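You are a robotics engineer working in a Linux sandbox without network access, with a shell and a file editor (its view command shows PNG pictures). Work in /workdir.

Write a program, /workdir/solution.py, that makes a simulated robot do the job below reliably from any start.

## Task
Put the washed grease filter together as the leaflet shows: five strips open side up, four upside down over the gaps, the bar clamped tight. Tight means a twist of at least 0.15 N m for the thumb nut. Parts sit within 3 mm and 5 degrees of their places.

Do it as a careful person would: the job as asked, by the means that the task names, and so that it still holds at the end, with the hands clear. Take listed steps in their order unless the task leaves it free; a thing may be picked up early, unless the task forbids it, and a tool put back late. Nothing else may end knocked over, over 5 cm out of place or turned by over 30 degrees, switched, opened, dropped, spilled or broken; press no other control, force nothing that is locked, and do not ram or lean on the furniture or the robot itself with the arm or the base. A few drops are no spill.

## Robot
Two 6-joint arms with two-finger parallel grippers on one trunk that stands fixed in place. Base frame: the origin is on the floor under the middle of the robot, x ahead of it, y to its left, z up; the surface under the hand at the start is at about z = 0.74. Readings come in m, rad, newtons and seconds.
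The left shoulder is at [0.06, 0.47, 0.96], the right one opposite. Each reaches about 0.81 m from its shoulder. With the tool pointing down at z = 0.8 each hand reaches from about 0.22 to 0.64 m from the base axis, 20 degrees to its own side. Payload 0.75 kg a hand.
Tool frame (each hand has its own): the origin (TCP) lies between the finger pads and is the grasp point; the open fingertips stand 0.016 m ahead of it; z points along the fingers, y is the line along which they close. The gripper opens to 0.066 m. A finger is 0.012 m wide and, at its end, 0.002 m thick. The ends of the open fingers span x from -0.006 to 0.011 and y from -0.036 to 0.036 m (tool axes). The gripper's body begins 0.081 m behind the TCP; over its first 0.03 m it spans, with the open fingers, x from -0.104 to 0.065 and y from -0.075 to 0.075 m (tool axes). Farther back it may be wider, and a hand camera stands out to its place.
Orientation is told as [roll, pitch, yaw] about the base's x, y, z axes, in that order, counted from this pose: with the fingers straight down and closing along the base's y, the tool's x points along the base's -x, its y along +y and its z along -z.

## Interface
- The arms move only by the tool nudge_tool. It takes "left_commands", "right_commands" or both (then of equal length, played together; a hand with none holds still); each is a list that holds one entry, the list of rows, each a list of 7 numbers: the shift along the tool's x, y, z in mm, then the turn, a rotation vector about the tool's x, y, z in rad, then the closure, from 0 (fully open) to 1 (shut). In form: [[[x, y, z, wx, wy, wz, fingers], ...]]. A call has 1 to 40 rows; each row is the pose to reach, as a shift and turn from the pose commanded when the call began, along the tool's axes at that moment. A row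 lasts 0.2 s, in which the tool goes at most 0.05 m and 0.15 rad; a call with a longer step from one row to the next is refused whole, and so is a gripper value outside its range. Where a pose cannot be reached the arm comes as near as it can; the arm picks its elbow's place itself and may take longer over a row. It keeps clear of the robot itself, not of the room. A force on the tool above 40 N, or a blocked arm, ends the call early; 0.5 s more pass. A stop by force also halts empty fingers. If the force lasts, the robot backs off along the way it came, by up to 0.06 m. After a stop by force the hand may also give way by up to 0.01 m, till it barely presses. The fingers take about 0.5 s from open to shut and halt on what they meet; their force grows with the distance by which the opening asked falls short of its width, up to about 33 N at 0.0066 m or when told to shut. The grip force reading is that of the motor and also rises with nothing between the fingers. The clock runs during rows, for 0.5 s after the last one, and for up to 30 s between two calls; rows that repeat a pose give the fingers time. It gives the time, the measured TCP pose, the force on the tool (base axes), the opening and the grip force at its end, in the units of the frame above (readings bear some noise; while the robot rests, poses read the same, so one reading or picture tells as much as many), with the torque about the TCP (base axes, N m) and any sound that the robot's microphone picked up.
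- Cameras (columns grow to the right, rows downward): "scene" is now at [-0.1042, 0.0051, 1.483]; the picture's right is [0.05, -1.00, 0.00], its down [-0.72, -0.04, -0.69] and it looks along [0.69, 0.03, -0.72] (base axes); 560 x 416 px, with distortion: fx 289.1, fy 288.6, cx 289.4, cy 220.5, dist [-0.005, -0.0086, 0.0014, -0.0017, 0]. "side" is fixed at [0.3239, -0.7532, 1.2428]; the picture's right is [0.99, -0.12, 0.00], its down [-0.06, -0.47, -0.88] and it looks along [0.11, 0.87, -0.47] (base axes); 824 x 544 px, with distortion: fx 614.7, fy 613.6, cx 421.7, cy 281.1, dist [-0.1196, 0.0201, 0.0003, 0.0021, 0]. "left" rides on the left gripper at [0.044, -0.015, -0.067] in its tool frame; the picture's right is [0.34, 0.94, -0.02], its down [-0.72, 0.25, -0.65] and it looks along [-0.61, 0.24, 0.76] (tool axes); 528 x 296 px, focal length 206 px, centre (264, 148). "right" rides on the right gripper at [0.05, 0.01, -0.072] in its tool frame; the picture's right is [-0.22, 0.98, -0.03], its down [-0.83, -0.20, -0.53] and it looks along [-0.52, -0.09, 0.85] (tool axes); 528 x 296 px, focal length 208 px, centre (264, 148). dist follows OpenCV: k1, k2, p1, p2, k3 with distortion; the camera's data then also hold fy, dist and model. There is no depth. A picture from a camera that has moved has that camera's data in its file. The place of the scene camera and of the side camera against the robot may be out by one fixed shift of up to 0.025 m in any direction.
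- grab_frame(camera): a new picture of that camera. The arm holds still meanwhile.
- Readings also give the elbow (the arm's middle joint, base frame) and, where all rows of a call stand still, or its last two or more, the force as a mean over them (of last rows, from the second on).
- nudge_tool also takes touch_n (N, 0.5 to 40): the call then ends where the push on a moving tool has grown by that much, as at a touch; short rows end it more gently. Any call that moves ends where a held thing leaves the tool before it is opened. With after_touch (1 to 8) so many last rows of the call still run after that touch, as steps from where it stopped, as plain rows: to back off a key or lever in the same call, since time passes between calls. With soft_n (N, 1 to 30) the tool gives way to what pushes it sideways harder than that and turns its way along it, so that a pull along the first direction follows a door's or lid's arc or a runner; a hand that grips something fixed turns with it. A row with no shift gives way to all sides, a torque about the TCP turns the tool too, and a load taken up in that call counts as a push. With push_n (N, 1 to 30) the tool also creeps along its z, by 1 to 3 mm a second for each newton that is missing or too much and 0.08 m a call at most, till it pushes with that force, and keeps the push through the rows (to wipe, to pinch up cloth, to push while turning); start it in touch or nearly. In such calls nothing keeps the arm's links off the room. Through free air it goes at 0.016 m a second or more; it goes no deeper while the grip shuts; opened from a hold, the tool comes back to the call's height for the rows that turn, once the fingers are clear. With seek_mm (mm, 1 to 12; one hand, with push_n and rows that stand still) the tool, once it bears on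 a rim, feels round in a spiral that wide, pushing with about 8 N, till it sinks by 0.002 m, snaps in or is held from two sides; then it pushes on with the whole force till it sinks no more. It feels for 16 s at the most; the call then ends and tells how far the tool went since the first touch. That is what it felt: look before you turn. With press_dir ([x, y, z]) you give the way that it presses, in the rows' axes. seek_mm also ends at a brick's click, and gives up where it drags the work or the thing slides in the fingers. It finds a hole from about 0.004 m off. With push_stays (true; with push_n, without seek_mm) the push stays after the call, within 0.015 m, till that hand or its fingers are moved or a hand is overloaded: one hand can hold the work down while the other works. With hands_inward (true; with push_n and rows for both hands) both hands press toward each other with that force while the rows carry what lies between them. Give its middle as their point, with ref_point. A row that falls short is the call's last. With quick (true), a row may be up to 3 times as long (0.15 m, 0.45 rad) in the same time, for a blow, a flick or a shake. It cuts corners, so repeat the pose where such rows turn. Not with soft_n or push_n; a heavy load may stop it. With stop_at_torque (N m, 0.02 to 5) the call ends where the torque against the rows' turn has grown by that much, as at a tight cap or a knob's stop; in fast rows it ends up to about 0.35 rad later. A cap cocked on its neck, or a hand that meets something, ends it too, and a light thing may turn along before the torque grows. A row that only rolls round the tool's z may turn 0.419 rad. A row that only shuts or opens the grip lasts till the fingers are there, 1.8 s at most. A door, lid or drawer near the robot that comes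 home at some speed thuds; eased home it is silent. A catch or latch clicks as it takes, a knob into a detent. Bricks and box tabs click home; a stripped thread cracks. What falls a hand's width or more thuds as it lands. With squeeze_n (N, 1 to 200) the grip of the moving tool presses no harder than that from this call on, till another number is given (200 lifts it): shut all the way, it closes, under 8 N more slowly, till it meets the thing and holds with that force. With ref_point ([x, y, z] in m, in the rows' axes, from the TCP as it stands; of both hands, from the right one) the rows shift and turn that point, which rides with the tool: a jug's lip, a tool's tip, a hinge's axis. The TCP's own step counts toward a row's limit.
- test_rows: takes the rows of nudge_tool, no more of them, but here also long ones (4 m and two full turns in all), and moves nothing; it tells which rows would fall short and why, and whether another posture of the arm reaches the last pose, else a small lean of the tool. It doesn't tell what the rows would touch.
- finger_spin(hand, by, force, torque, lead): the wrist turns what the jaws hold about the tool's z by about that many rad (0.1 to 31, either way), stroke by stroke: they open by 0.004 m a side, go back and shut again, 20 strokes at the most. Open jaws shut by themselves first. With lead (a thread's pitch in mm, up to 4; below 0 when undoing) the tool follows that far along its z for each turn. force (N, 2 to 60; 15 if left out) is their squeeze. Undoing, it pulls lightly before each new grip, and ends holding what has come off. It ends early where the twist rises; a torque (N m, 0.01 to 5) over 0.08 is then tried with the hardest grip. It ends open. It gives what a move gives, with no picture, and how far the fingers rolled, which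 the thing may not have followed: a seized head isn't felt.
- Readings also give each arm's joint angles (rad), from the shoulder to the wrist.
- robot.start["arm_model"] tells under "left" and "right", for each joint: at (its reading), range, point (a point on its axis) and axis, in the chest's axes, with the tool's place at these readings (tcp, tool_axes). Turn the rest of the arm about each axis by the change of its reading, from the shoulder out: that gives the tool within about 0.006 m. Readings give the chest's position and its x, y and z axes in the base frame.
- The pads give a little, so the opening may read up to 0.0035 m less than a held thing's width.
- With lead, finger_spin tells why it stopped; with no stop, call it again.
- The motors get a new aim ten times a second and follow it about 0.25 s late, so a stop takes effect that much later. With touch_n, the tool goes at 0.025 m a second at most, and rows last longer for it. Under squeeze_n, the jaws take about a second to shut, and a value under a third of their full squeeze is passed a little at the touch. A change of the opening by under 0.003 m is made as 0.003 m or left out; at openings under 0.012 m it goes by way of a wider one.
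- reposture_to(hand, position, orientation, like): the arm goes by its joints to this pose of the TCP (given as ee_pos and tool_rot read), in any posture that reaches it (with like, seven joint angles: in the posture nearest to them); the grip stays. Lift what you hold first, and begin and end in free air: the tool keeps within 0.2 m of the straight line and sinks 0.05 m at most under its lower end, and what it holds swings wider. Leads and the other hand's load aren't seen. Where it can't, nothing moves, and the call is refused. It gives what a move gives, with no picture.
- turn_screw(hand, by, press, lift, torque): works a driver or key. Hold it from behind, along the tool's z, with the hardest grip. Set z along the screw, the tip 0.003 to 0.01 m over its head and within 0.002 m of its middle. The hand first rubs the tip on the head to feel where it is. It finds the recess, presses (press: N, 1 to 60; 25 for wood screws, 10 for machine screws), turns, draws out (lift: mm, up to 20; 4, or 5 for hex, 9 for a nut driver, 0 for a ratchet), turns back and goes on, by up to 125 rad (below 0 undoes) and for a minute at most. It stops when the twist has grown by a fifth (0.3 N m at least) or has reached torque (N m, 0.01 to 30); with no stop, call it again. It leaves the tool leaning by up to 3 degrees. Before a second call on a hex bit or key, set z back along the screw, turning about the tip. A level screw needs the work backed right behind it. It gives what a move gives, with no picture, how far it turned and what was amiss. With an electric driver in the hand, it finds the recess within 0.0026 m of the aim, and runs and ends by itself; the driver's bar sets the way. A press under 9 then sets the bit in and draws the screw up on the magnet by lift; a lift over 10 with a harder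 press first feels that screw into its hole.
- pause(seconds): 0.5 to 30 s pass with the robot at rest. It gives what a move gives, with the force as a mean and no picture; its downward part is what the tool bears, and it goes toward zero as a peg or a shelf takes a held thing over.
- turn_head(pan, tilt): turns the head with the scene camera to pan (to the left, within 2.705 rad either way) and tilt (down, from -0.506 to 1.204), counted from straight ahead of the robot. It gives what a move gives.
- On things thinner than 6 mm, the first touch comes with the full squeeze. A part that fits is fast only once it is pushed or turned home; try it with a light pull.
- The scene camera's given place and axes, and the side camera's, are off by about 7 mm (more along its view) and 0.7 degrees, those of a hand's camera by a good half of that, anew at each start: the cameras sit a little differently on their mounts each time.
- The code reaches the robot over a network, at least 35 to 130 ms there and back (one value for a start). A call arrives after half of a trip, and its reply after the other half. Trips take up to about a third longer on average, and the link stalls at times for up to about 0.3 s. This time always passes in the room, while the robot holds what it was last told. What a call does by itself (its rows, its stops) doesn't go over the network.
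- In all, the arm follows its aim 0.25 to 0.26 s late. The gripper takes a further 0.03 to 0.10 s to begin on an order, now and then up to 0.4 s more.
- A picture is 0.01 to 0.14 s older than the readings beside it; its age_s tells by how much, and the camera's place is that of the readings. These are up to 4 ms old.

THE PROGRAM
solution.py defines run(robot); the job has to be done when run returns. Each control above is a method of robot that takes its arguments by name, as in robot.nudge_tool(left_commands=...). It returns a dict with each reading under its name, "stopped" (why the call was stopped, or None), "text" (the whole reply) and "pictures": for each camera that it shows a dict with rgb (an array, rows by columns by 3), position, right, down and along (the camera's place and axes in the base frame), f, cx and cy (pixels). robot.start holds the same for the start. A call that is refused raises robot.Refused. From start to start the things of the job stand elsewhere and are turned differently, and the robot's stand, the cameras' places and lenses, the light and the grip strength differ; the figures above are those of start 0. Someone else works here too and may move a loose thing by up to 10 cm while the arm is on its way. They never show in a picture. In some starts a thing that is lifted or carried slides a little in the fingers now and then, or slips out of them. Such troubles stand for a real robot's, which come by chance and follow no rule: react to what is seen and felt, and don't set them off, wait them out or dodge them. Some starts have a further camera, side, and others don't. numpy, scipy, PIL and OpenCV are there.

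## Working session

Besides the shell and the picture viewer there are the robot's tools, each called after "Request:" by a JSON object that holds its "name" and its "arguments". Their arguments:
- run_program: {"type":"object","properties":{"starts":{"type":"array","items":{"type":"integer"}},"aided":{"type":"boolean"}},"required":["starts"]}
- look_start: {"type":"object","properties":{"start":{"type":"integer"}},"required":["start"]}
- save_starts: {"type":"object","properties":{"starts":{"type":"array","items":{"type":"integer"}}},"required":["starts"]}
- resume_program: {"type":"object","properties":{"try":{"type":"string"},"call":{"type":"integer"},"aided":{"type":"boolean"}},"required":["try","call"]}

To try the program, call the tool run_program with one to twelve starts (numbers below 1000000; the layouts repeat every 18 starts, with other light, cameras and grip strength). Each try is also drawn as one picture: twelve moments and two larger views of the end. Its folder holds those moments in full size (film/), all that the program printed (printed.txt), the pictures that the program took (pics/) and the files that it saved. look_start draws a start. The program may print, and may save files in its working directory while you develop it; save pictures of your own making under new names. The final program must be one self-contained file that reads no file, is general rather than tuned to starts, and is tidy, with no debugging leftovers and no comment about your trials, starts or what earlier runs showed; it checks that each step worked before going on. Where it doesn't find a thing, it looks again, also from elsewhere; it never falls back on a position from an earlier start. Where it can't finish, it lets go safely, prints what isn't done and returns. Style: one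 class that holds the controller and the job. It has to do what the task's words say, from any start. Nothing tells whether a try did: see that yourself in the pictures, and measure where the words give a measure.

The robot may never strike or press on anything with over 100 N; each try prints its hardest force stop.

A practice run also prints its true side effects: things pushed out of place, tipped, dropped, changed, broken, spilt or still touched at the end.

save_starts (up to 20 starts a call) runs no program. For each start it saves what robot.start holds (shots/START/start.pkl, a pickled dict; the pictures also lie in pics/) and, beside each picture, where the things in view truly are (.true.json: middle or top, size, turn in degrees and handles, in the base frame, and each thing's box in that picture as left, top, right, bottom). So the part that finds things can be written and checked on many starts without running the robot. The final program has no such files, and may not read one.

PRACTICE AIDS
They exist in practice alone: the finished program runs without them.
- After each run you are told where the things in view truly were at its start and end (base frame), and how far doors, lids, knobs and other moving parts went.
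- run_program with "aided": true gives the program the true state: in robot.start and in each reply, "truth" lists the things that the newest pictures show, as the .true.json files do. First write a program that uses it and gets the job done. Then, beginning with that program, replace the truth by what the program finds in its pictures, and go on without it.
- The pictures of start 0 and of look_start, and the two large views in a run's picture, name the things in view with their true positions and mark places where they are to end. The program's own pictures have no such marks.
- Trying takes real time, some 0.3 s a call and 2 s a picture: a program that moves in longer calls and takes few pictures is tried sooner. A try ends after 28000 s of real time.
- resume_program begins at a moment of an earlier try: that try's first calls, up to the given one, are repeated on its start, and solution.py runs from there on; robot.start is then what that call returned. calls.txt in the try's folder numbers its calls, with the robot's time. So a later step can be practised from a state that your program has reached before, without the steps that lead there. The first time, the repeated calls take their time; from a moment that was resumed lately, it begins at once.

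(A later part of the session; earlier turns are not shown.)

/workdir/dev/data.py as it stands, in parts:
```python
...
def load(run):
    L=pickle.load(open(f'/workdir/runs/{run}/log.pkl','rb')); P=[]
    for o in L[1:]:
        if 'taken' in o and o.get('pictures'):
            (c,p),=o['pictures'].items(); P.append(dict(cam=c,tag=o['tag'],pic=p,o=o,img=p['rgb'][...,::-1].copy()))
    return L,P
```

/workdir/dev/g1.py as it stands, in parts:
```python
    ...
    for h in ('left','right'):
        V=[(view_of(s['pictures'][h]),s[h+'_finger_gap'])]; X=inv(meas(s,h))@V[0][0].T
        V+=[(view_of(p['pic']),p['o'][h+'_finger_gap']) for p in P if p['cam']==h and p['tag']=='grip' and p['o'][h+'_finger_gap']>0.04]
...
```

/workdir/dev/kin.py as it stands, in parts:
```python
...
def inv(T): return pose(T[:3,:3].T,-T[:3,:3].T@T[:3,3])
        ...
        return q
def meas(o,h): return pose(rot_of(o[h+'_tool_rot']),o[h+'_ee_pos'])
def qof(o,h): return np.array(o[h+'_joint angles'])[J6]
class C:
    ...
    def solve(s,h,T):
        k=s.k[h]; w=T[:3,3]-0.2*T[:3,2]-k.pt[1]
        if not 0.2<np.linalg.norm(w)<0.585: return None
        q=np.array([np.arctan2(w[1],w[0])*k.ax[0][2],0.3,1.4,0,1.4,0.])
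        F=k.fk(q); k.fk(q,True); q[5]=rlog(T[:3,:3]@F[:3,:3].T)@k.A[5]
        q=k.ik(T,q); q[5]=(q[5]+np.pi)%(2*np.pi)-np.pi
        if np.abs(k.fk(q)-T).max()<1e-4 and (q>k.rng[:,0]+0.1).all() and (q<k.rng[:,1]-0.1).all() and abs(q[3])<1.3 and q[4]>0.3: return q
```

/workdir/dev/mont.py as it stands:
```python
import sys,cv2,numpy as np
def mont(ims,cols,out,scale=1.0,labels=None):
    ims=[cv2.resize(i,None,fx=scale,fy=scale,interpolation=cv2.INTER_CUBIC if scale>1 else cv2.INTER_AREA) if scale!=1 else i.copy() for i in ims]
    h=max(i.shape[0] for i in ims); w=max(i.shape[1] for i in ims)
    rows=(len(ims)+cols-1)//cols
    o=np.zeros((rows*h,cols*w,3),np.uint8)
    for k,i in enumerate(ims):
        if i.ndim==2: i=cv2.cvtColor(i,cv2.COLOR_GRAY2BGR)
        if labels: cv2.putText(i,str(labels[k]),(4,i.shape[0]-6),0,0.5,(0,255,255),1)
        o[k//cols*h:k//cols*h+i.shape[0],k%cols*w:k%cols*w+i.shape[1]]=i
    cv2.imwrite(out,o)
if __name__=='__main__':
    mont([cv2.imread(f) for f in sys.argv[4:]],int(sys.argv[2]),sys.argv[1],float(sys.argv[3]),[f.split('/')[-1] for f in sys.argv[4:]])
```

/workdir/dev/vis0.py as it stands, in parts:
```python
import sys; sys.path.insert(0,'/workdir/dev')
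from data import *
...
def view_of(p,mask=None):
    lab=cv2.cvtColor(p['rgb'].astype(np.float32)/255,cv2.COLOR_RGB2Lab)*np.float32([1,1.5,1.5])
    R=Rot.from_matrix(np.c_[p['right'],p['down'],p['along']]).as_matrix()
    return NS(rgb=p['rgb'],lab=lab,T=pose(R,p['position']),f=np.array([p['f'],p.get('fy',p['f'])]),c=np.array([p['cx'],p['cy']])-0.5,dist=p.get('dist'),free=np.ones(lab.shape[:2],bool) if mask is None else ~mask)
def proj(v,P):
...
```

```bash
cd /workdir; mkdir -p src; cat > src/a_geometry.py <<'EOF'
"""Puts a baffle grease filter together: nine strips, the clamp bar and two thumb nuts.

All parts are found by fitting edge models to pictures. The filter's frame and the robot's
own fingers serve as the targets on which the arms and the hand cameras are calibrated.
Poses are 4 x 4 matrices in the base frame, lengths are metres unless said otherwise.
"""
import itertools
from types import SimpleNamespace as Record

import cv2
import numpy as np
from scipy.optimize import least_squares
from scipy.spatial.transform import Rotation

HANDS = {"left": 1, "right": -1}
JOINTS = [0, 1, 3, 4, 5, 6]
DOWN = np.diag([-1.0, 1.0, -1.0, 1.0])
WRIST = 0.2
REACH = 0.588
OPEN = 0.066
TIP = np.array([0.0036, 0.0, 0.016])

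# The filter's proportions. Its size is measured, as a factor on these.
PITCH = 0.05
FRAME = Record(x=0.1461, y=0.0912, top=0.0281, inner_x=0.11685, inner_y=0.08645, ledge_y=0.06915,
               ledge=0.00235, block_y=0.07585, block_top=0.0259, stud_x=0.1315, stud_r=0.0026,
               stud_top=0.048)
STRIP = Record(x=0.085, y=0.016, z=0.0085, wall=0.001)
BAR = Record(x=0.1455, y=0.01175, top=0.003, grip_x=0.035, grip_y=0.007, grip_top=0.0275,
             hole_r=0.0042)
NUT = Record(r=0.013, z=0.0085, hole_r=0.003)


# ---------------------------------------------------------------- poses

def rigid(rotation, position):
    matrix = np.eye(4)
    matrix[:3, :3], matrix[:3, 3] = rotation, position
    return matrix


def shift(x=0.0, y=0.0, z=0.0):
    return rigid(np.eye(3), (x, y, z))


def turn(x=0.0, y=0.0, z=0.0):
    return rigid(cv2.Rodrigues(np.array([x, y, z], float))[0], 0.0)


def inverse(pose):
    return rigid(pose[:3, :3].T, -pose[:3, :3].T @ pose[:3, 3])


def from_vector(vector):
    return shift(*vector[:3]) @ turn(*vector[3:])


def to_vector(pose):
    return np.r_[pose[:3, 3], Rotation.from_matrix(pose[:3, :3]).as_rotvec()]


def apply(pose, points):
    return np.asarray(points) @ pose[:3, :3].T + pose[:3, 3]


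def adjoint(pose):
    """Carries small shifts and turns from the axes of pose into the axes it is given in."""
    rotation = pose[:3, :3]
    return np.block([[rotation, np.cross(pose[:3, 3], rotation.T).T], [np.zeros((3, 3)), rotation]])


def heading(pose):
    return np.arctan2(pose[1, 0], pose[0, 0])


def norm(vectors):
    return np.linalg.norm(vectors, axis=-1)


def unit(vectors):
    return vectors / (norm(vectors)[..., None] + 1e-12)


def spread(across, up, lean, swing, pose=None):
    """The root of a pose's covariance in its own axes, told about its z or else the vertical."""
    root = np.diag([across, across, up, lean, lean, swing])
    return root if pose is None else adjoint(rigid(pose[:3, :3].T, 0.0)) @ root


# ---------------------------------------------------------------- kinematics

def chain_of(start, hand):
    model, chest = start["arm_model"][hand], np.array(start["chest position"])
    axes = Rotation.from_matrix(np.array(model["tool_axes"]).T).as_matrix()
    return Record(at=np.array(model["at"])[JOINTS], limits=np.array(model["range"])[JOINTS],
                  points=np.array(model["point"])[JOINTS] + chest,
                  axes=unit(np.array(model["axis"])[JOINTS]),
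                  tool=rigid(axes, np.array(model["tcp"]) + chest))


def forward(chain, angles, with_jacobian=False):
    pose, axes, points = np.eye(4), [], []
    for axis, point, angle in zip(chain.axes, chain.points, angles - chain.at):
        axes.append(pose[:3, :3] @ axis)
        points.append(apply(pose, point))
        rotation = cv2.Rodrigues(axis * angle)[0]
        pose = pose @ rigid(rotation, point - rotation @ point)
    pose = pose @ chain.tool
    if not with_jacobian:
        return pose
    return pose, np.c_[np.cross(axes, pose[:3, 3] - points), axes].T


def backward(chain, pose, angles):
    """The joint angles near the given ones that bring the tool to pose."""
    for _ in range(40):
        reached, jacobian = forward(chain, angles, True)
        error = np.r_[(pose - reached)[:3, 3], to_vector(pose @ inverse(reached))[3:]]
        if np.abs(error).max() < 1e-6:
            break
        step = np.linalg.solve(jacobian.T @ jacobian + 1e-6 * np.eye(6), jacobian.T @ error)
        angles = angles + step / max(1.0, np.abs(step).max() / 0.5)
    return angles


def wrist_of(pose):
    return pose[:3, 3] - WRIST * pose[:3, 2]


def stretch(chain, pose):
    return norm(wrist_of(pose) - chain.points[1])


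def posture(chain, pose, reach=REACH, margin=0.12):
    """Joint angles for pose with the elbow up and the wrist bent down, or None."""
    if not 0.17 < stretch(chain, pose) < reach:
        return None
    way = wrist_of(pose) - chain.points[1]
    angles = np.array([np.arctan2(way[1], way[0]) * chain.axes[0, 2], 0.3, 1.4, 0.0, 1.4, 0.0])
    reached, jacobian = forward(chain, angles, True)
    angles[5] = to_vector(pose @ inverse(reached))[3:] @ jacobian[3:, 5]
    angles = backward(chain, pose, angles)
    angles[5] = (angles[5] + np.pi) % (2 * np.pi) - np.pi
    inside = (angles > chain.limits[:, 0] + margin) & (angles < chain.limits[:, 1] - margin)
    exact = np.abs(forward(chain, angles) - pose).max() < 1e-4
    return angles if exact and inside.all() and abs(angles[3]) < 1.4 and angles[4] > 0.3 else None


# ---------------------------------------------------------------- shapes

def box(x, y, z):
    return np.sort(np.array([x, y, z], float).T, axis=0)


def corners(solid):
    return np.array(list(itertools.product(*solid.T)))


def box_edges(solid):
    return [(a, b) for a, b in itertools.combinations(corners(solid), 2) if (a != b).sum() == 1]


def ring(x, z, radius, count):
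    angles = np.linspace(0, 2 * np.pi, count + 1)
    radius = 2 * radius / (1 + np.cos(np.pi / count))
    points = np.c_[x + radius * np.cos(angles), radius * np.sin(angles), np.full(count + 1, z)]
    return list(zip(points, points[1:]))


def shape_of(edges, solids, size=1.0, rods=(), dark=()):
    """Edges, the boxes that hide them, upright rods (x, radius, foot, top) and black spots."""
    edges = size * np.array(edges, float)
    return Record(edges=edges, solids=size * np.reshape(solids, (-1, 2, 3)),
                  rods=size * np.reshape(rods, (-1, 4)), dark=size * np.reshape(dark, (-1, 3)),
                  bounds=np.array([edges.min((0, 1)), edges.max((0, 1))]))


def frame_shape(size):
    f, edges, solids, rods = FRAME, [], [], []
    outline = [(-0.00805, f.ledge), (-0.00805, 0.0211), (-0.00585, f.block_top),
               (0.00585, f.block_top), (0.00805, 0.0211), (0.00805, f.ledge)]
    for side in (-1, 1):
        x, y, inner_x, inner_y = side * np.array([f.x, f.y, f.inner_x, f.inner_y])
        solids += [box((inner_x, x), (-y, y), (0, f.top)), box((-x, x), (inner_y, y), (0, f.top)),
                   box((-x, x), (side * f.ledge_y, y), (0, f.ledge))]
        for b, z in ((f.inner_y, f.top), (f.ledge_y, 0)):
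            edges.append(((inner_x, -b, z), (inner_x, b, z)))
        for b, z in ((inner_y, f.top), (inner_y, f.ledge), (side * f.ledge_y, f.ledge)):
            edges.append(((-inner_x, b, z), (inner_x, b, z)))
        for a in (-inner_x, inner_x):
            edges += [((a, inner_y, f.ledge), (a, inner_y, f.top)),
                      ((a, inner_y, f.ledge), (a, side * f.ledge_y, f.ledge))]
        for middle in (np.arange(4) - 1.5) * PITCH:
            face = np.array([(middle + a, side * f.block_y, z) for a, z in outline])
            back = np.array([(middle + a, inner_y, z) for a, z in outline])
            edges += [(ends[k - 1], ends[k]) for ends in (face, back) for k in range(6)]
            edges += [(face[k], back[k]) for k in (0, 2, 3, 5)]
            solids += [box((middle - a, middle + a), (side * f.block_y, y), (0, z))
                       for a, z in outline[3:5]]
        rods.append((side * f.stud_x, f.stud_r, f.top, f.stud_top))
        edges += ring(side * f.stud_x, f.stud_top, f.stud_r, 6)
    return shape_of(edges + box_edges(box((-f.x, f.x), (-f.y, f.y), (0, f.top))), solids, size, rods)


def strip_shape(size):
    """A channel along x, open toward z."""
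    x, y, z, wall = STRIP.x, STRIP.y, STRIP.z, STRIP.wall
    rim, floor = y - wall / 2, wall / 2 - z
    edges, solids = [], [box((-x, x), (-y, y), (-z, wall - z))]
    for side in (-1, 1):
        solids.append(box((-x, x), (side * y, side * (y - wall)), (-z, z)))
        edges += [((-x, side * b, c), (x, side * b, c))
                  for b, c in ((rim, z), (y, -z), (y - wall, wall - z))]
        end = [(side * x, b, c) for b, c in ((-rim, z), (-rim, floor), (rim, floor), (rim, z))]
        edges += zip(end, end[1:])
    return shape_of(edges, solids, size)


def bar_shape(size):
    solids = [box((-BAR.x, BAR.x), (-BAR.y, BAR.y), (0, BAR.top)),
              box((-BAR.grip_x, BAR.grip_x), (-BAR.grip_y, BAR.grip_y), (BAR.top, BAR.grip_top))]
    edges = box_edges(solids[0]) + box_edges(solids[1])
    for side in (-1, 1):
        edges += ring(side * FRAME.stud_x, BAR.top, BAR.hole_r, 8)
    return shape_of(edges, solids, size, dark=[(x, 0, 0.02) for x in (-0.025, 0, 0.025)])


def nut_shape(size):
    edges = []
    for z in (-NUT.z, NUT.z):
        edges += ring(0, z, NUT.r, 20) + ring(0, z, NUT.hole_r, 6)
    dark = [(x, y, 0) for x in (-0.005, 0.005) for y in (-0.005, 0.005)]
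    return shape_of(edges, [], size, [(0, NUT.r, -NUT.z, NUT.z)], dark)


def finger_hulls(gap):
    """Convex pieces that wrap the fingers, in the tool's axes."""
    wedge = [(x, y, 16) for x in (-1.5, 8.5) for y in (0, 2.3)]
    wedge += [(x, y, -46) for x in (-24, 21.5) for y in (5, 29)]
    heel = [(x, y, z) for y in (4, 29)
            for x, z in ((16, -24), (27, -40), (29, -46), (27, -54), (24, -64), (-30, -64), (-26, -46))]
    return [(np.array(piece) / 1000 + (0, gap / 2, 0)) * (1, side, 1)
            for piece in (wedge, heel) for side in (-1, 1)]


def body_hulls():
    """Boxes that wrap the rest of a hand: slide, wrist, bracket and camera."""
    return [corners(box(*sides)) / 1000 for sides in (
        ((-28, 28), (-77, 77), (-105, -62)), ((-40, 32), (-35, 35), (-230, -100)),
        ((-106, -25), (-28, 28), (-135, -81)), ((25, 72), (-32, 32), (-96, -62)))]


def finger_outline(gap):
    """Points on the fingers' silhouette and its directions, with the finger to one same side."""
    points, directions = [], []
    for side in (-1, 1):
        path = np.array([(-21.1, 5.5, -39.9), (-1.2, 0, 16), (8.4, 0, 16), (8.4, 2.2, 16),
                         (14.7, 15.5, -14.9)])
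        path = (path / 1000 + (0, gap / 2, 0)) * (1, side, 1)
        for a, b, count in zip(path, path[1:], (30, 8, 0, 24)):
            points += [a + (b - a) * t for t in np.linspace(0.12, 0.9, count)]
            directions += [side * unit(a - b)] * count
    return np.array(points), np.array(directions)


EOF
cat > src/b_vision.py <<'EOF'
# ---------------------------------------------------------------- pictures

def view_of(picture):
    """A picture without distortion, with its camera."""
    focal = np.array([picture["f"], picture.get("fy", picture["f"])])
    centre = np.array([picture["cx"], picture["cy"]]) - 0.5
    rgb = np.ascontiguousarray(picture["rgb"])
    if picture.get("dist") is not None:
        matrix = np.array([[focal[0], 0, centre[0]], [0, focal[1], centre[1]], [0, 0, 1]])
        rgb = cv2.undistort(rgb, matrix, np.array(picture["dist"], float))
    lab = cv2.cvtColor(rgb.astype(np.float32) / 255, cv2.COLOR_RGB2Lab)
    gain = np.clip(70 / max(np.percentile(lab[..., 0], 85), 1), 0.8, 2.0)
    axes = Rotation.from_matrix(np.c_[picture["right"], picture["down"], picture["along"]])
    return Record(lab=lab * np.float32(gain * np.array([1, 1.5, 1.5])), focal=focal, centre=centre,
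                  pose=rigid(axes.as_matrix(), picture["position"]),
                  free=np.ones(lab.shape[:2], np.uint8), field=None)


def project(view, points):
    """Pixels of points given in the camera's axes."""
    return points[..., :2] / np.maximum(points[..., 2:], 1e-3) * view.focal + view.centre


def pixels_of(view, points):
    return project(view, apply(inverse(view.pose), points))


def read(image, pixels, method=cv2.INTER_LINEAR):
    pixels = np.float32(pixels)
    return cv2.remap(image, pixels[..., 0], pixels[..., 1], method, borderMode=cv2.BORDER_REPLICATE)


def in_sight(view, pixels):
    size = np.array(view.free.shape[::-1])
    inner = np.clip(np.rint(pixels), 3, size - 4).astype(int)
    return (np.abs(inner - pixels) <= 0.5).all(-1) & (view.free[inner[..., 1], inner[..., 0]] > 0)


def blank_out(view, hulls):
    """Marks what lies behind these convex bodies as unseen."""
    for hull in hulls:
        points = apply(inverse(view.pose), hull)
        if points[:, 2].mean() > 0:
            outline = cv2.convexHull(np.int32(np.rint(project(view, points))))
            cv2.fillConvexPoly(view.free, outline, 0)
            cv2.polylines(view.free, [outline], True, 0, 8)


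def edge_field(view):
    """For each pixel the edge's strength, 0 to 1, as a vector at twice the angle of its normal."""
    if view.field is None:
        smooth = cv2.GaussianBlur(view.lab, (0, 0), 0.7)
        gx, gy = cv2.Sobel(smooth, -1, 1, 0) / 8, cv2.Sobel(smooth, -1, 0, 1) / 8
        field = np.dstack([(gx * gx - gy * gy).sum(2), 2 * (gx * gy).sum(2)])
        field = cv2.GaussianBlur(field, (0, 0), 0.7)
        view.field = field * (view.free / (norm(field) + 5.0))[..., None]
    return view.field


def hidden(points, eye, shape):
    """Which points the shape hides from the eye, all in the shape's axes."""
    rays = eye - points
    rays = np.where(np.abs(rays) < 1e-9, 1e-9, rays)
    a = (shape.solids[:, 0] + 1.5e-4 - points[:, None]) / rays[:, None]
    b = (shape.solids[:, 1] - 1.5e-4 - points[:, None]) / rays[:, None]
    covered = (np.maximum(a, b).min(2).clip(max=1) > np.minimum(a, b).max(2).clip(min=0)).any(1)
    for x, radius, foot, top in shape.rods:
        a, b = (np.array([[foot + 1.5e-4], [top - 1.5e-4]]) - points[:, 2]) / rays[:, 2]
        enter, leave = np.minimum(a, b).clip(min=0), np.maximum(a, b).clip(max=1)
        start, way = points[:, :2] - (x, 0), rays[:, :2]
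        nearest = np.clip(-(start * way).sum(1) / (way * way).sum(1), enter, leave)
        covered |= (leave > enter) & (norm(start + nearest[:, None] * way) < 0.97 * radius)
    return covered


def edge_samples(view, shape, pose, others=(), spacing=6):
    """Points along the edges that the view shows, and their directions, in the shape's axes."""
    to_camera = inverse(view.pose) @ pose
    eye, edges = inverse(to_camera)[:3, 3], [shape.edges]
    for x, radius, foot, top in shape.rods:
        a, b = radius * unit(np.array([-eye[1], eye[0] - x]))
        edges.append([[(x + s * a, s * b, foot), (x + s * a, s * b, top)] for s in (-1, 1)])
    edges = np.concatenate(edges)
    ends = apply(to_camera, edges)
    depth = np.maximum(ends[..., 2], 0.05)
    length = norm(np.diff(ends[..., :2] / depth[..., None], axis=1)[:, 0]) * view.focal[0]
    counts = np.clip(np.ceil(length / spacing - 0.25), 0, 150).astype(int)
    index = np.repeat(np.arange(len(edges)), counts)
    t = (np.arange(len(index)) - (np.cumsum(counts) - counts)[index] + 0.5) / counts[index]
    t = t * depth[index, 0] / (t * depth[index, 0] + (1 - t) * depth[index, 1])
    directions = edges[index, 1] - edges[index, 0]
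    points = edges[index, 0] + directions * t[:, None]
    seen = apply(to_camera, points)
    keep = (seen[:, 2] > 0.03) & in_sight(view, project(view, seen))
    keep[keep] = ~hidden(points[keep], eye, shape)
    for other in others:
        into = inverse(other.pose) @ pose
        keep[keep] = ~hidden(apply(into, points[keep]), apply(into, eye), other.shape)
    return points[keep], unit(directions[keep])


def edge_normals(view, pose, points, directions):
    pixels = pixels_of(view, apply(pose, points))
    along = unit(pixels_of(view, apply(pose, points + 1e-4 * directions)) - pixels)
    return pixels, along[:, ::-1] * (-1, 1)


def edge_peaks(view, pixels, normals, reach, rising=False):
    """Where along each normal the colour changes fastest, and how far each such place counts."""
    steps = np.arange(-reach - 1.5, reach + 1.6, 0.5)
    line = pixels[:, None] + steps[:, None] * normals[:, None]
    along = (normals[:, ::-1] * (1, -1))[:, None]
    profile = np.mean([read(view.lab, line + k * along, cv2.INTER_CUBIC) for k in (-1.5, 0, 1.5)], 0)
    slope = (profile[:, 4:] + profile[:, 3:-1] - profile[:, 1:-3] - profile[:, :-4]) / 3
    slope = slope[..., 0].clip(min=0) if rising else norm(slope)
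    a, b, c = slope[:, :-2], slope[:, 1:-1], slope[:, 2:]
    peak = np.where((b > a) & (b >= c), b, 0)
    offsets = steps[3:-3] + (peak > 0) * 0.25 * (c - a) / np.maximum(2 * b - a - c, 1e-6)
    return offsets, peak ** 2 / (peak ** 2 + 4) * np.sqrt(peak / (peak.max(1, keepdims=True) + 1e-6))


def align(views, sampler, pose, expected, root, widths=(2.0, 1.3, 0.9, 0.7), rising=False):
    """Draws a model's edges onto those in the pictures, held back toward the expected pose."""
    stiffness = np.linalg.inv(root @ root.T)
    for width in widths:
        batches = []
        for view in views:
            points, directions = sampler(view, pose)
            if len(points):
                pixels, normals = edge_normals(view, pose, points, directions)
                peaks = edge_peaks(view, pixels, normals, np.ceil(2.5 * width + 1), rising)
                batches.append((view, points, pixels, normals, *peaks))
        if not batches:
            return Record(pose=pose, score=0.0, count=0, information=np.zeros((6, 6)))
        for _ in range(4):
            information, pull, matched = np.zeros((6, 6)), np.zeros(6), []
            for view, points, pixels, normals, offsets, strengths in batches:
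                to_camera = inverse(view.pose) @ pose
                seen = apply(to_camera, points)
                misses = offsets - ((project(view, seen) - pixels) * normals).sum(1)[:, None]
                votes = strengths * np.exp(-0.5 * (misses / width) ** 2)
                total = votes.sum(1)
                weights = total / (total + 0.25)
                slope = normals * view.focal / seen[:, 2:]
                slope = np.c_[slope, -(slope * seen[:, :2]).sum(1) / seen[:, 2]] @ to_camera[:3, :3]
                jacobian = np.c_[slope, np.cross(points, slope)]
                weighted = jacobian.T * weights / (2 * width) ** 2
                information += weighted @ jacobian
                pull += weighted @ ((votes * misses).sum(1) / (total + 1e-9))
                matched.extend(weights)
            pull -= stiffness @ to_vector(inverse(expected) @ pose)
            pose = pose @ from_vector(np.linalg.solve(information + stiffness, pull))
    return Record(pose=pose, score=np.mean(matched), count=len(matched), information=information)


def refine(views, shape, pose, root, others=(), expected=None, **options):
    def sampler(view, at):
        return edge_samples(view, shape, at, others)
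    return align(views, sampler, pose, pose if expected is None else expected, root, **options)


def search(views, shape, pose, root, others=(), draws=1500):
    """The best fit within a spread around pose: random trials, narrowed down, then aligned."""
    batches, random = [], np.random.default_rng(0)
    for view in views:
        points, directions = edge_samples(view, shape, pose, others)
        keep = random.permutation(len(points))[:max(60, 300 // len(views))]
        if len(keep) > 5:
            _, normals = edge_normals(view, pose, points[keep], directions[keep])
            doubled = np.c_[normals[:, 0] ** 2 - normals[:, 1] ** 2, 2 * normals.prod(1)]
            batches.append((view, np.float32(points[keep]), np.float32(doubled)))
    trials = random.normal(size=(draws, root.shape[1]))
    for blur, scatter in ((3.0, 0.4), (2.0, 0.2), (1.4, 0.1), (1.0, 0.05), (0.8, 0.0)):
        moves = trials @ root.T
        turns = Rotation.from_rotvec(moves[:, 3:]).as_matrix()
        score, count = np.zeros(len(moves)), 1
        for view, points, doubled in batches:
            to_camera = inverse(view.pose) @ pose
            seen = points @ np.float32(to_camera[:3, :3] @ turns).transpose(0, 2, 1)
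            seen += np.float32(apply(to_camera, moves[:, :3]))[:, None]
            field = read(cv2.GaussianBlur(edge_field(view), (0, 0), blur), project(view, seen))
            score += (field[..., 0] * doubled[:, 0] + field[..., 1] * doubled[:, 1]).clip(min=0).sum(1)
            count += len(points)
        trials = trials[np.argsort(0.002 * (trials ** 2).sum(1) - score / count)[:30]]
        if scatter:
            trials = np.repeat(trials, 20, axis=0)
            trials = trials + scatter * random.normal(size=trials.shape)
    fits = [refine(views, shape, pose @ from_vector(root @ trial), root, others, pose)
            for trial in (trials[0], trials[15])]
    return max(fits, key=lambda fit: fit.score)


def fit_fingers(view, gap):
    """The tool's pose as a hand camera shows it, from the fingers' dark silhouette."""
    points, directions = finger_outline(gap)
    _, normals = edge_normals(view, np.eye(4), points, directions)
    place = np.zeros(3)
    for step, blur in ((0.003, 4.0), (0.0007, 1.5)):
        light = cv2.GaussianBlur(np.minimum(view.lab[..., 0], 40), (0, 0), blur)
        trials = place + step * np.array(list(itertools.product(range(-6, 7), repeat=3)))
        pixels = pixels_of(view, points + trials[:, None])
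        contrast = read(light, pixels + blur * normals) - read(light, pixels - blur * normals)
        place = trials[contrast.mean(1).argmax()]
    root = adjoint(view.pose) @ spread(0.005, 0.006, 0.005, 0.005)
    return align([view], lambda *_: (points, directions), shift(*place), np.eye(4), root,
                 (3.0, 2.0, 1.2, 0.7, 0.5), rising=True)


def darkness(views, points):
    """The share of the sightings of these points in which they look black."""
    shades = []
    for view in views:
        pixels = pixels_of(view, points)
        shades.extend(read(view.lab, pixels[None])[0, in_sight(view, pixels), 0])
    return np.mean(np.array(shades) < 38) if shades else 0.0


def plan_view(views, area, height, cell=0.002):
    """The views' edges and colours laid onto a level plane, steep and near views counting most."""
    x, y = np.meshgrid(np.arange(*area[0], cell), np.arange(*area[1], cell))
    grid = np.float32(np.dstack([x, y, np.full_like(x, height)]))
    field, colour, total = np.zeros(x.shape, complex), np.zeros(grid.shape), np.zeros(x.shape)
    for view in views:
        pixels = pixels_of(view, grid)
        distance = norm(grid - view.pose[:3, 3])
        weight = in_sight(view, pixels) * (view.pose[2, 3] - height) ** 3 / distance ** 4
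        edge = read(edge_field(view), pixels)
        normal = np.sqrt(edge[..., 0] + 1j * edge[..., 1])
        along_y, along_x = np.gradient(pixels[..., 0] - 1j * pixels[..., 1])
        normal = (normal * along_x).real + 1j * (normal * along_y).real
        field += weight * norm(edge) * (normal / (np.abs(normal) + 1e-9)) ** 2
        colour += weight[..., None] * read(view.lab, pixels)
        total += weight
    return Record(field=field / (total + 0.1), colour=np.float32(colour / (total[..., None] + 1e-9)),
                  seen=total > 0.1, corner=np.array([area[0][0], area[1][0]]), cell=cell)


def turned(plan, angle):
    """Lays a plan's x along a heading: a function for its images, and one from pixels to places."""
    rows, columns = plan.field.shape
    rotation = turn(z=angle)[:2, :2]
    size = np.int32(np.abs(rotation.T) @ (columns, rows))
    matrix = np.c_[rotation, np.array([columns, rows]) / 2 - rotation @ size / 2]

    def warp(image):
        return cv2.warpAffine(np.float32(image), matrix, tuple(size),
                              flags=cv2.INTER_LINEAR | cv2.WARP_INVERSE_MAP)
    return warp, lambda column, row: plan.corner + plan.cell * matrix @ (column, row, 1)


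def line_evidence(plan, angle):
    """How much each cell of a plan looks like an edge along this heading."""
    strength = np.abs(plan.field)
    agreement = -(plan.field * np.exp(-2j * angle)).real / (strength + 1e-9)
    return strength * agreement.clip(min=0) ** 3


def summits(score, count):
    rows, columns = np.nonzero((score >= cv2.dilate(score, np.ones((7, 7)))) & (score > 0.05))
    best = np.argsort(-score[rows, columns])[:count]
    return zip(score[rows, columns][best], columns[best], rows[best])


def rectangles(plan, half_length, half_width, count):
    """The likeliest level poses, at height nought, of a rectangle's outline in a plan."""
    a, b, found = round(half_length / plan.cell), round(half_width / plan.cell), []
    for angle in np.arange(0, np.pi, 0.004 / half_length):
        warp, place = turned(plan, angle)
        sides = cv2.blur(warp(line_evidence(plan, angle)), (2 * a + 1, 3))
        ends = cv2.blur(warp(line_evidence(plan, angle + np.pi / 2)), (5, 2 * b + 1))
        score = (np.sqrt(np.abs(np.roll(sides, b, 0) * np.roll(sides, -b, 0)))
                 + 0.25 * (np.roll(ends, a, 1) + np.roll(ends, -a, 1)))
        found += [(value, shift(*place(column, row)) @ turn(z=angle))
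                  for value, column, row in summits(score, count)]
    chosen = []
    for _, pose in sorted(found, key=lambda entry: -entry[0]):
        offsets = [np.abs(inverse(other) @ pose) for other in chosen]
        if all(o[0, 3] > 0.03 or o[1, 3] > 0.008 or o[1, 0] > 0.2 for o in offsets):
            chosen.append(pose)
        if len(chosen) == count:
            break
    return chosen


def dark_spots(plan, radius, count):
    """The likeliest places of a black disc in a plan."""
    light = np.float32(np.where(plan.seen, plan.colour[..., 0], 30).clip(25, 55) / 30)
    radius /= plan.cell
    size = 2 * int(1.5 * radius) + 1
    around = cv2.morphologyEx(light, cv2.MORPH_CLOSE,
                              cv2.getStructuringElement(cv2.MORPH_ELLIPSE, (size, size)))
    score = cv2.GaussianBlur(around - light, (0, 0), 0.6 * radius)
    return [shift(*(plan.corner + plan.cell * np.array([column, row])))
            for _, column, row in summits(score, count)]


EOF
cat > dev/lib.py <<'EOF'
import sys,time,pickle,glob,os
sys.path.insert(0,'/workdir/dev')
from mont import mont
exec(compile(''.join(open(f).read() for f in sorted(glob.glob('/workdir/src/*.py'))),'core','exec'))
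np.set_printoptions(precision=2,suppress=True,linewidth=200)
cv2.setNumThreads(1)
def load(run):
    L=pickle.load(open(f'/workdir/runs/{run}/log.pkl','rb')); P=[]
    for o in L[1:]:
        if 'taken' in o and o.get('pictures'):
            (c,p),=o['pictures'].items(); P.append(dict(cam=c,tag=o['tag'],pic=p,o=o,img=p['rgb'][...,::-1].copy()))
    return L,P
def bgr(v):
    return np.uint8(255*cv2.cvtColor(v.lab/np.float32([1,1.5,1.5]),cv2.COLOR_Lab2BGR).clip(0,1))
COL=[(0,255,0),(255,255,0),(0,0,255),(255,0,255),(0,255,255),(255,128,0)]
def draw(v,items,sc=2,mask=True):
    im=cv2.resize(bgr(v),None,fx=sc,fy=sc,interpolation=cv2.INTER_CUBIC)
    if mask:
        cs,_=cv2.findContours(cv2.resize(v.free,im.shape[1::-1],interpolation=0),cv2.RETR_LIST,cv2.CHAIN_APPROX_NONE); cv2.drawContours(im,cs,-1,(200,80,80),1)
    for k,p in enumerate(items):
        P=edge_samples(v,p.shape,p.pose,[o for o in items if o is not p],max(2.5,5/sc))[0]
        for u in (pixels_of(v,apply(p.pose,P))+0.5)*sc-0.5: cv2.circle(im,tuple(np.rint(u*16).astype(int)),8,COL[k%6],-1,cv2.LINE_AA,4)
    return im
def rd(o,h): return rigid(Rotation.from_euler('xyz',o[h+'_tool_rot']).as_matrix(),o[h+'_ee_pos'])@DOWN
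EOF
cat > dev/g2.py <<'EOF'
from lib import *
ims=[];out=[]
for f in sorted(glob.glob('/workdir/shots/*/start.pkl')):
    s=pickle.load(open(f,'rb')); st=int(f.split('/')[-2])
    P=load(f'005_start{st}')[1] if st in (1,3,13) else []
    for h in HANDS:
        v=view_of(s['pictures'][h]); v.pose=inverse(rd(s,h))@v.pose
        fit=fit_fingers(v,0.066); X=inverse(fit.pose)@v.pose; out.append(fit.score)
        for p in P:
            g=p['o'][h+'_finger_gap']
            if p['cam']==h and p['tag']=='grip' and abs(g-0.046)>0.005:
                v=view_of(p['pic']); v.pose=X; blank_out(v,finger_hulls(g)); ims.append(draw(v,[],1))
print(np.array(out)); mont(ims,3,'/workdir/v/a.png',0.8)
EOF
export OMP_NUM_THREADS=1; time python3 dev/g2.py
```

```text
[0.76 0.79 0.79 0.78 0.79 0.78 0.78 0.74 0.75 0.78 0.79 0.79 0.8  0.79 0.76 0.77 0.76 0.77 0.78 0.78 0.78 0.78 0.79 0.79 0.77 0.77 0.79 0.8  0.77 0.8  0.78 0.79 0.79 0.79 0.79 0.79 0.79 0.79 0.79
 0.79 0.78 0.78 0.79 0.78 0.79 0.79 0.79 0.79 0.77 0.79 0.79 0.8 ]
real	0m2.625s
user	0m2.431s
sys	0m0.165s
```

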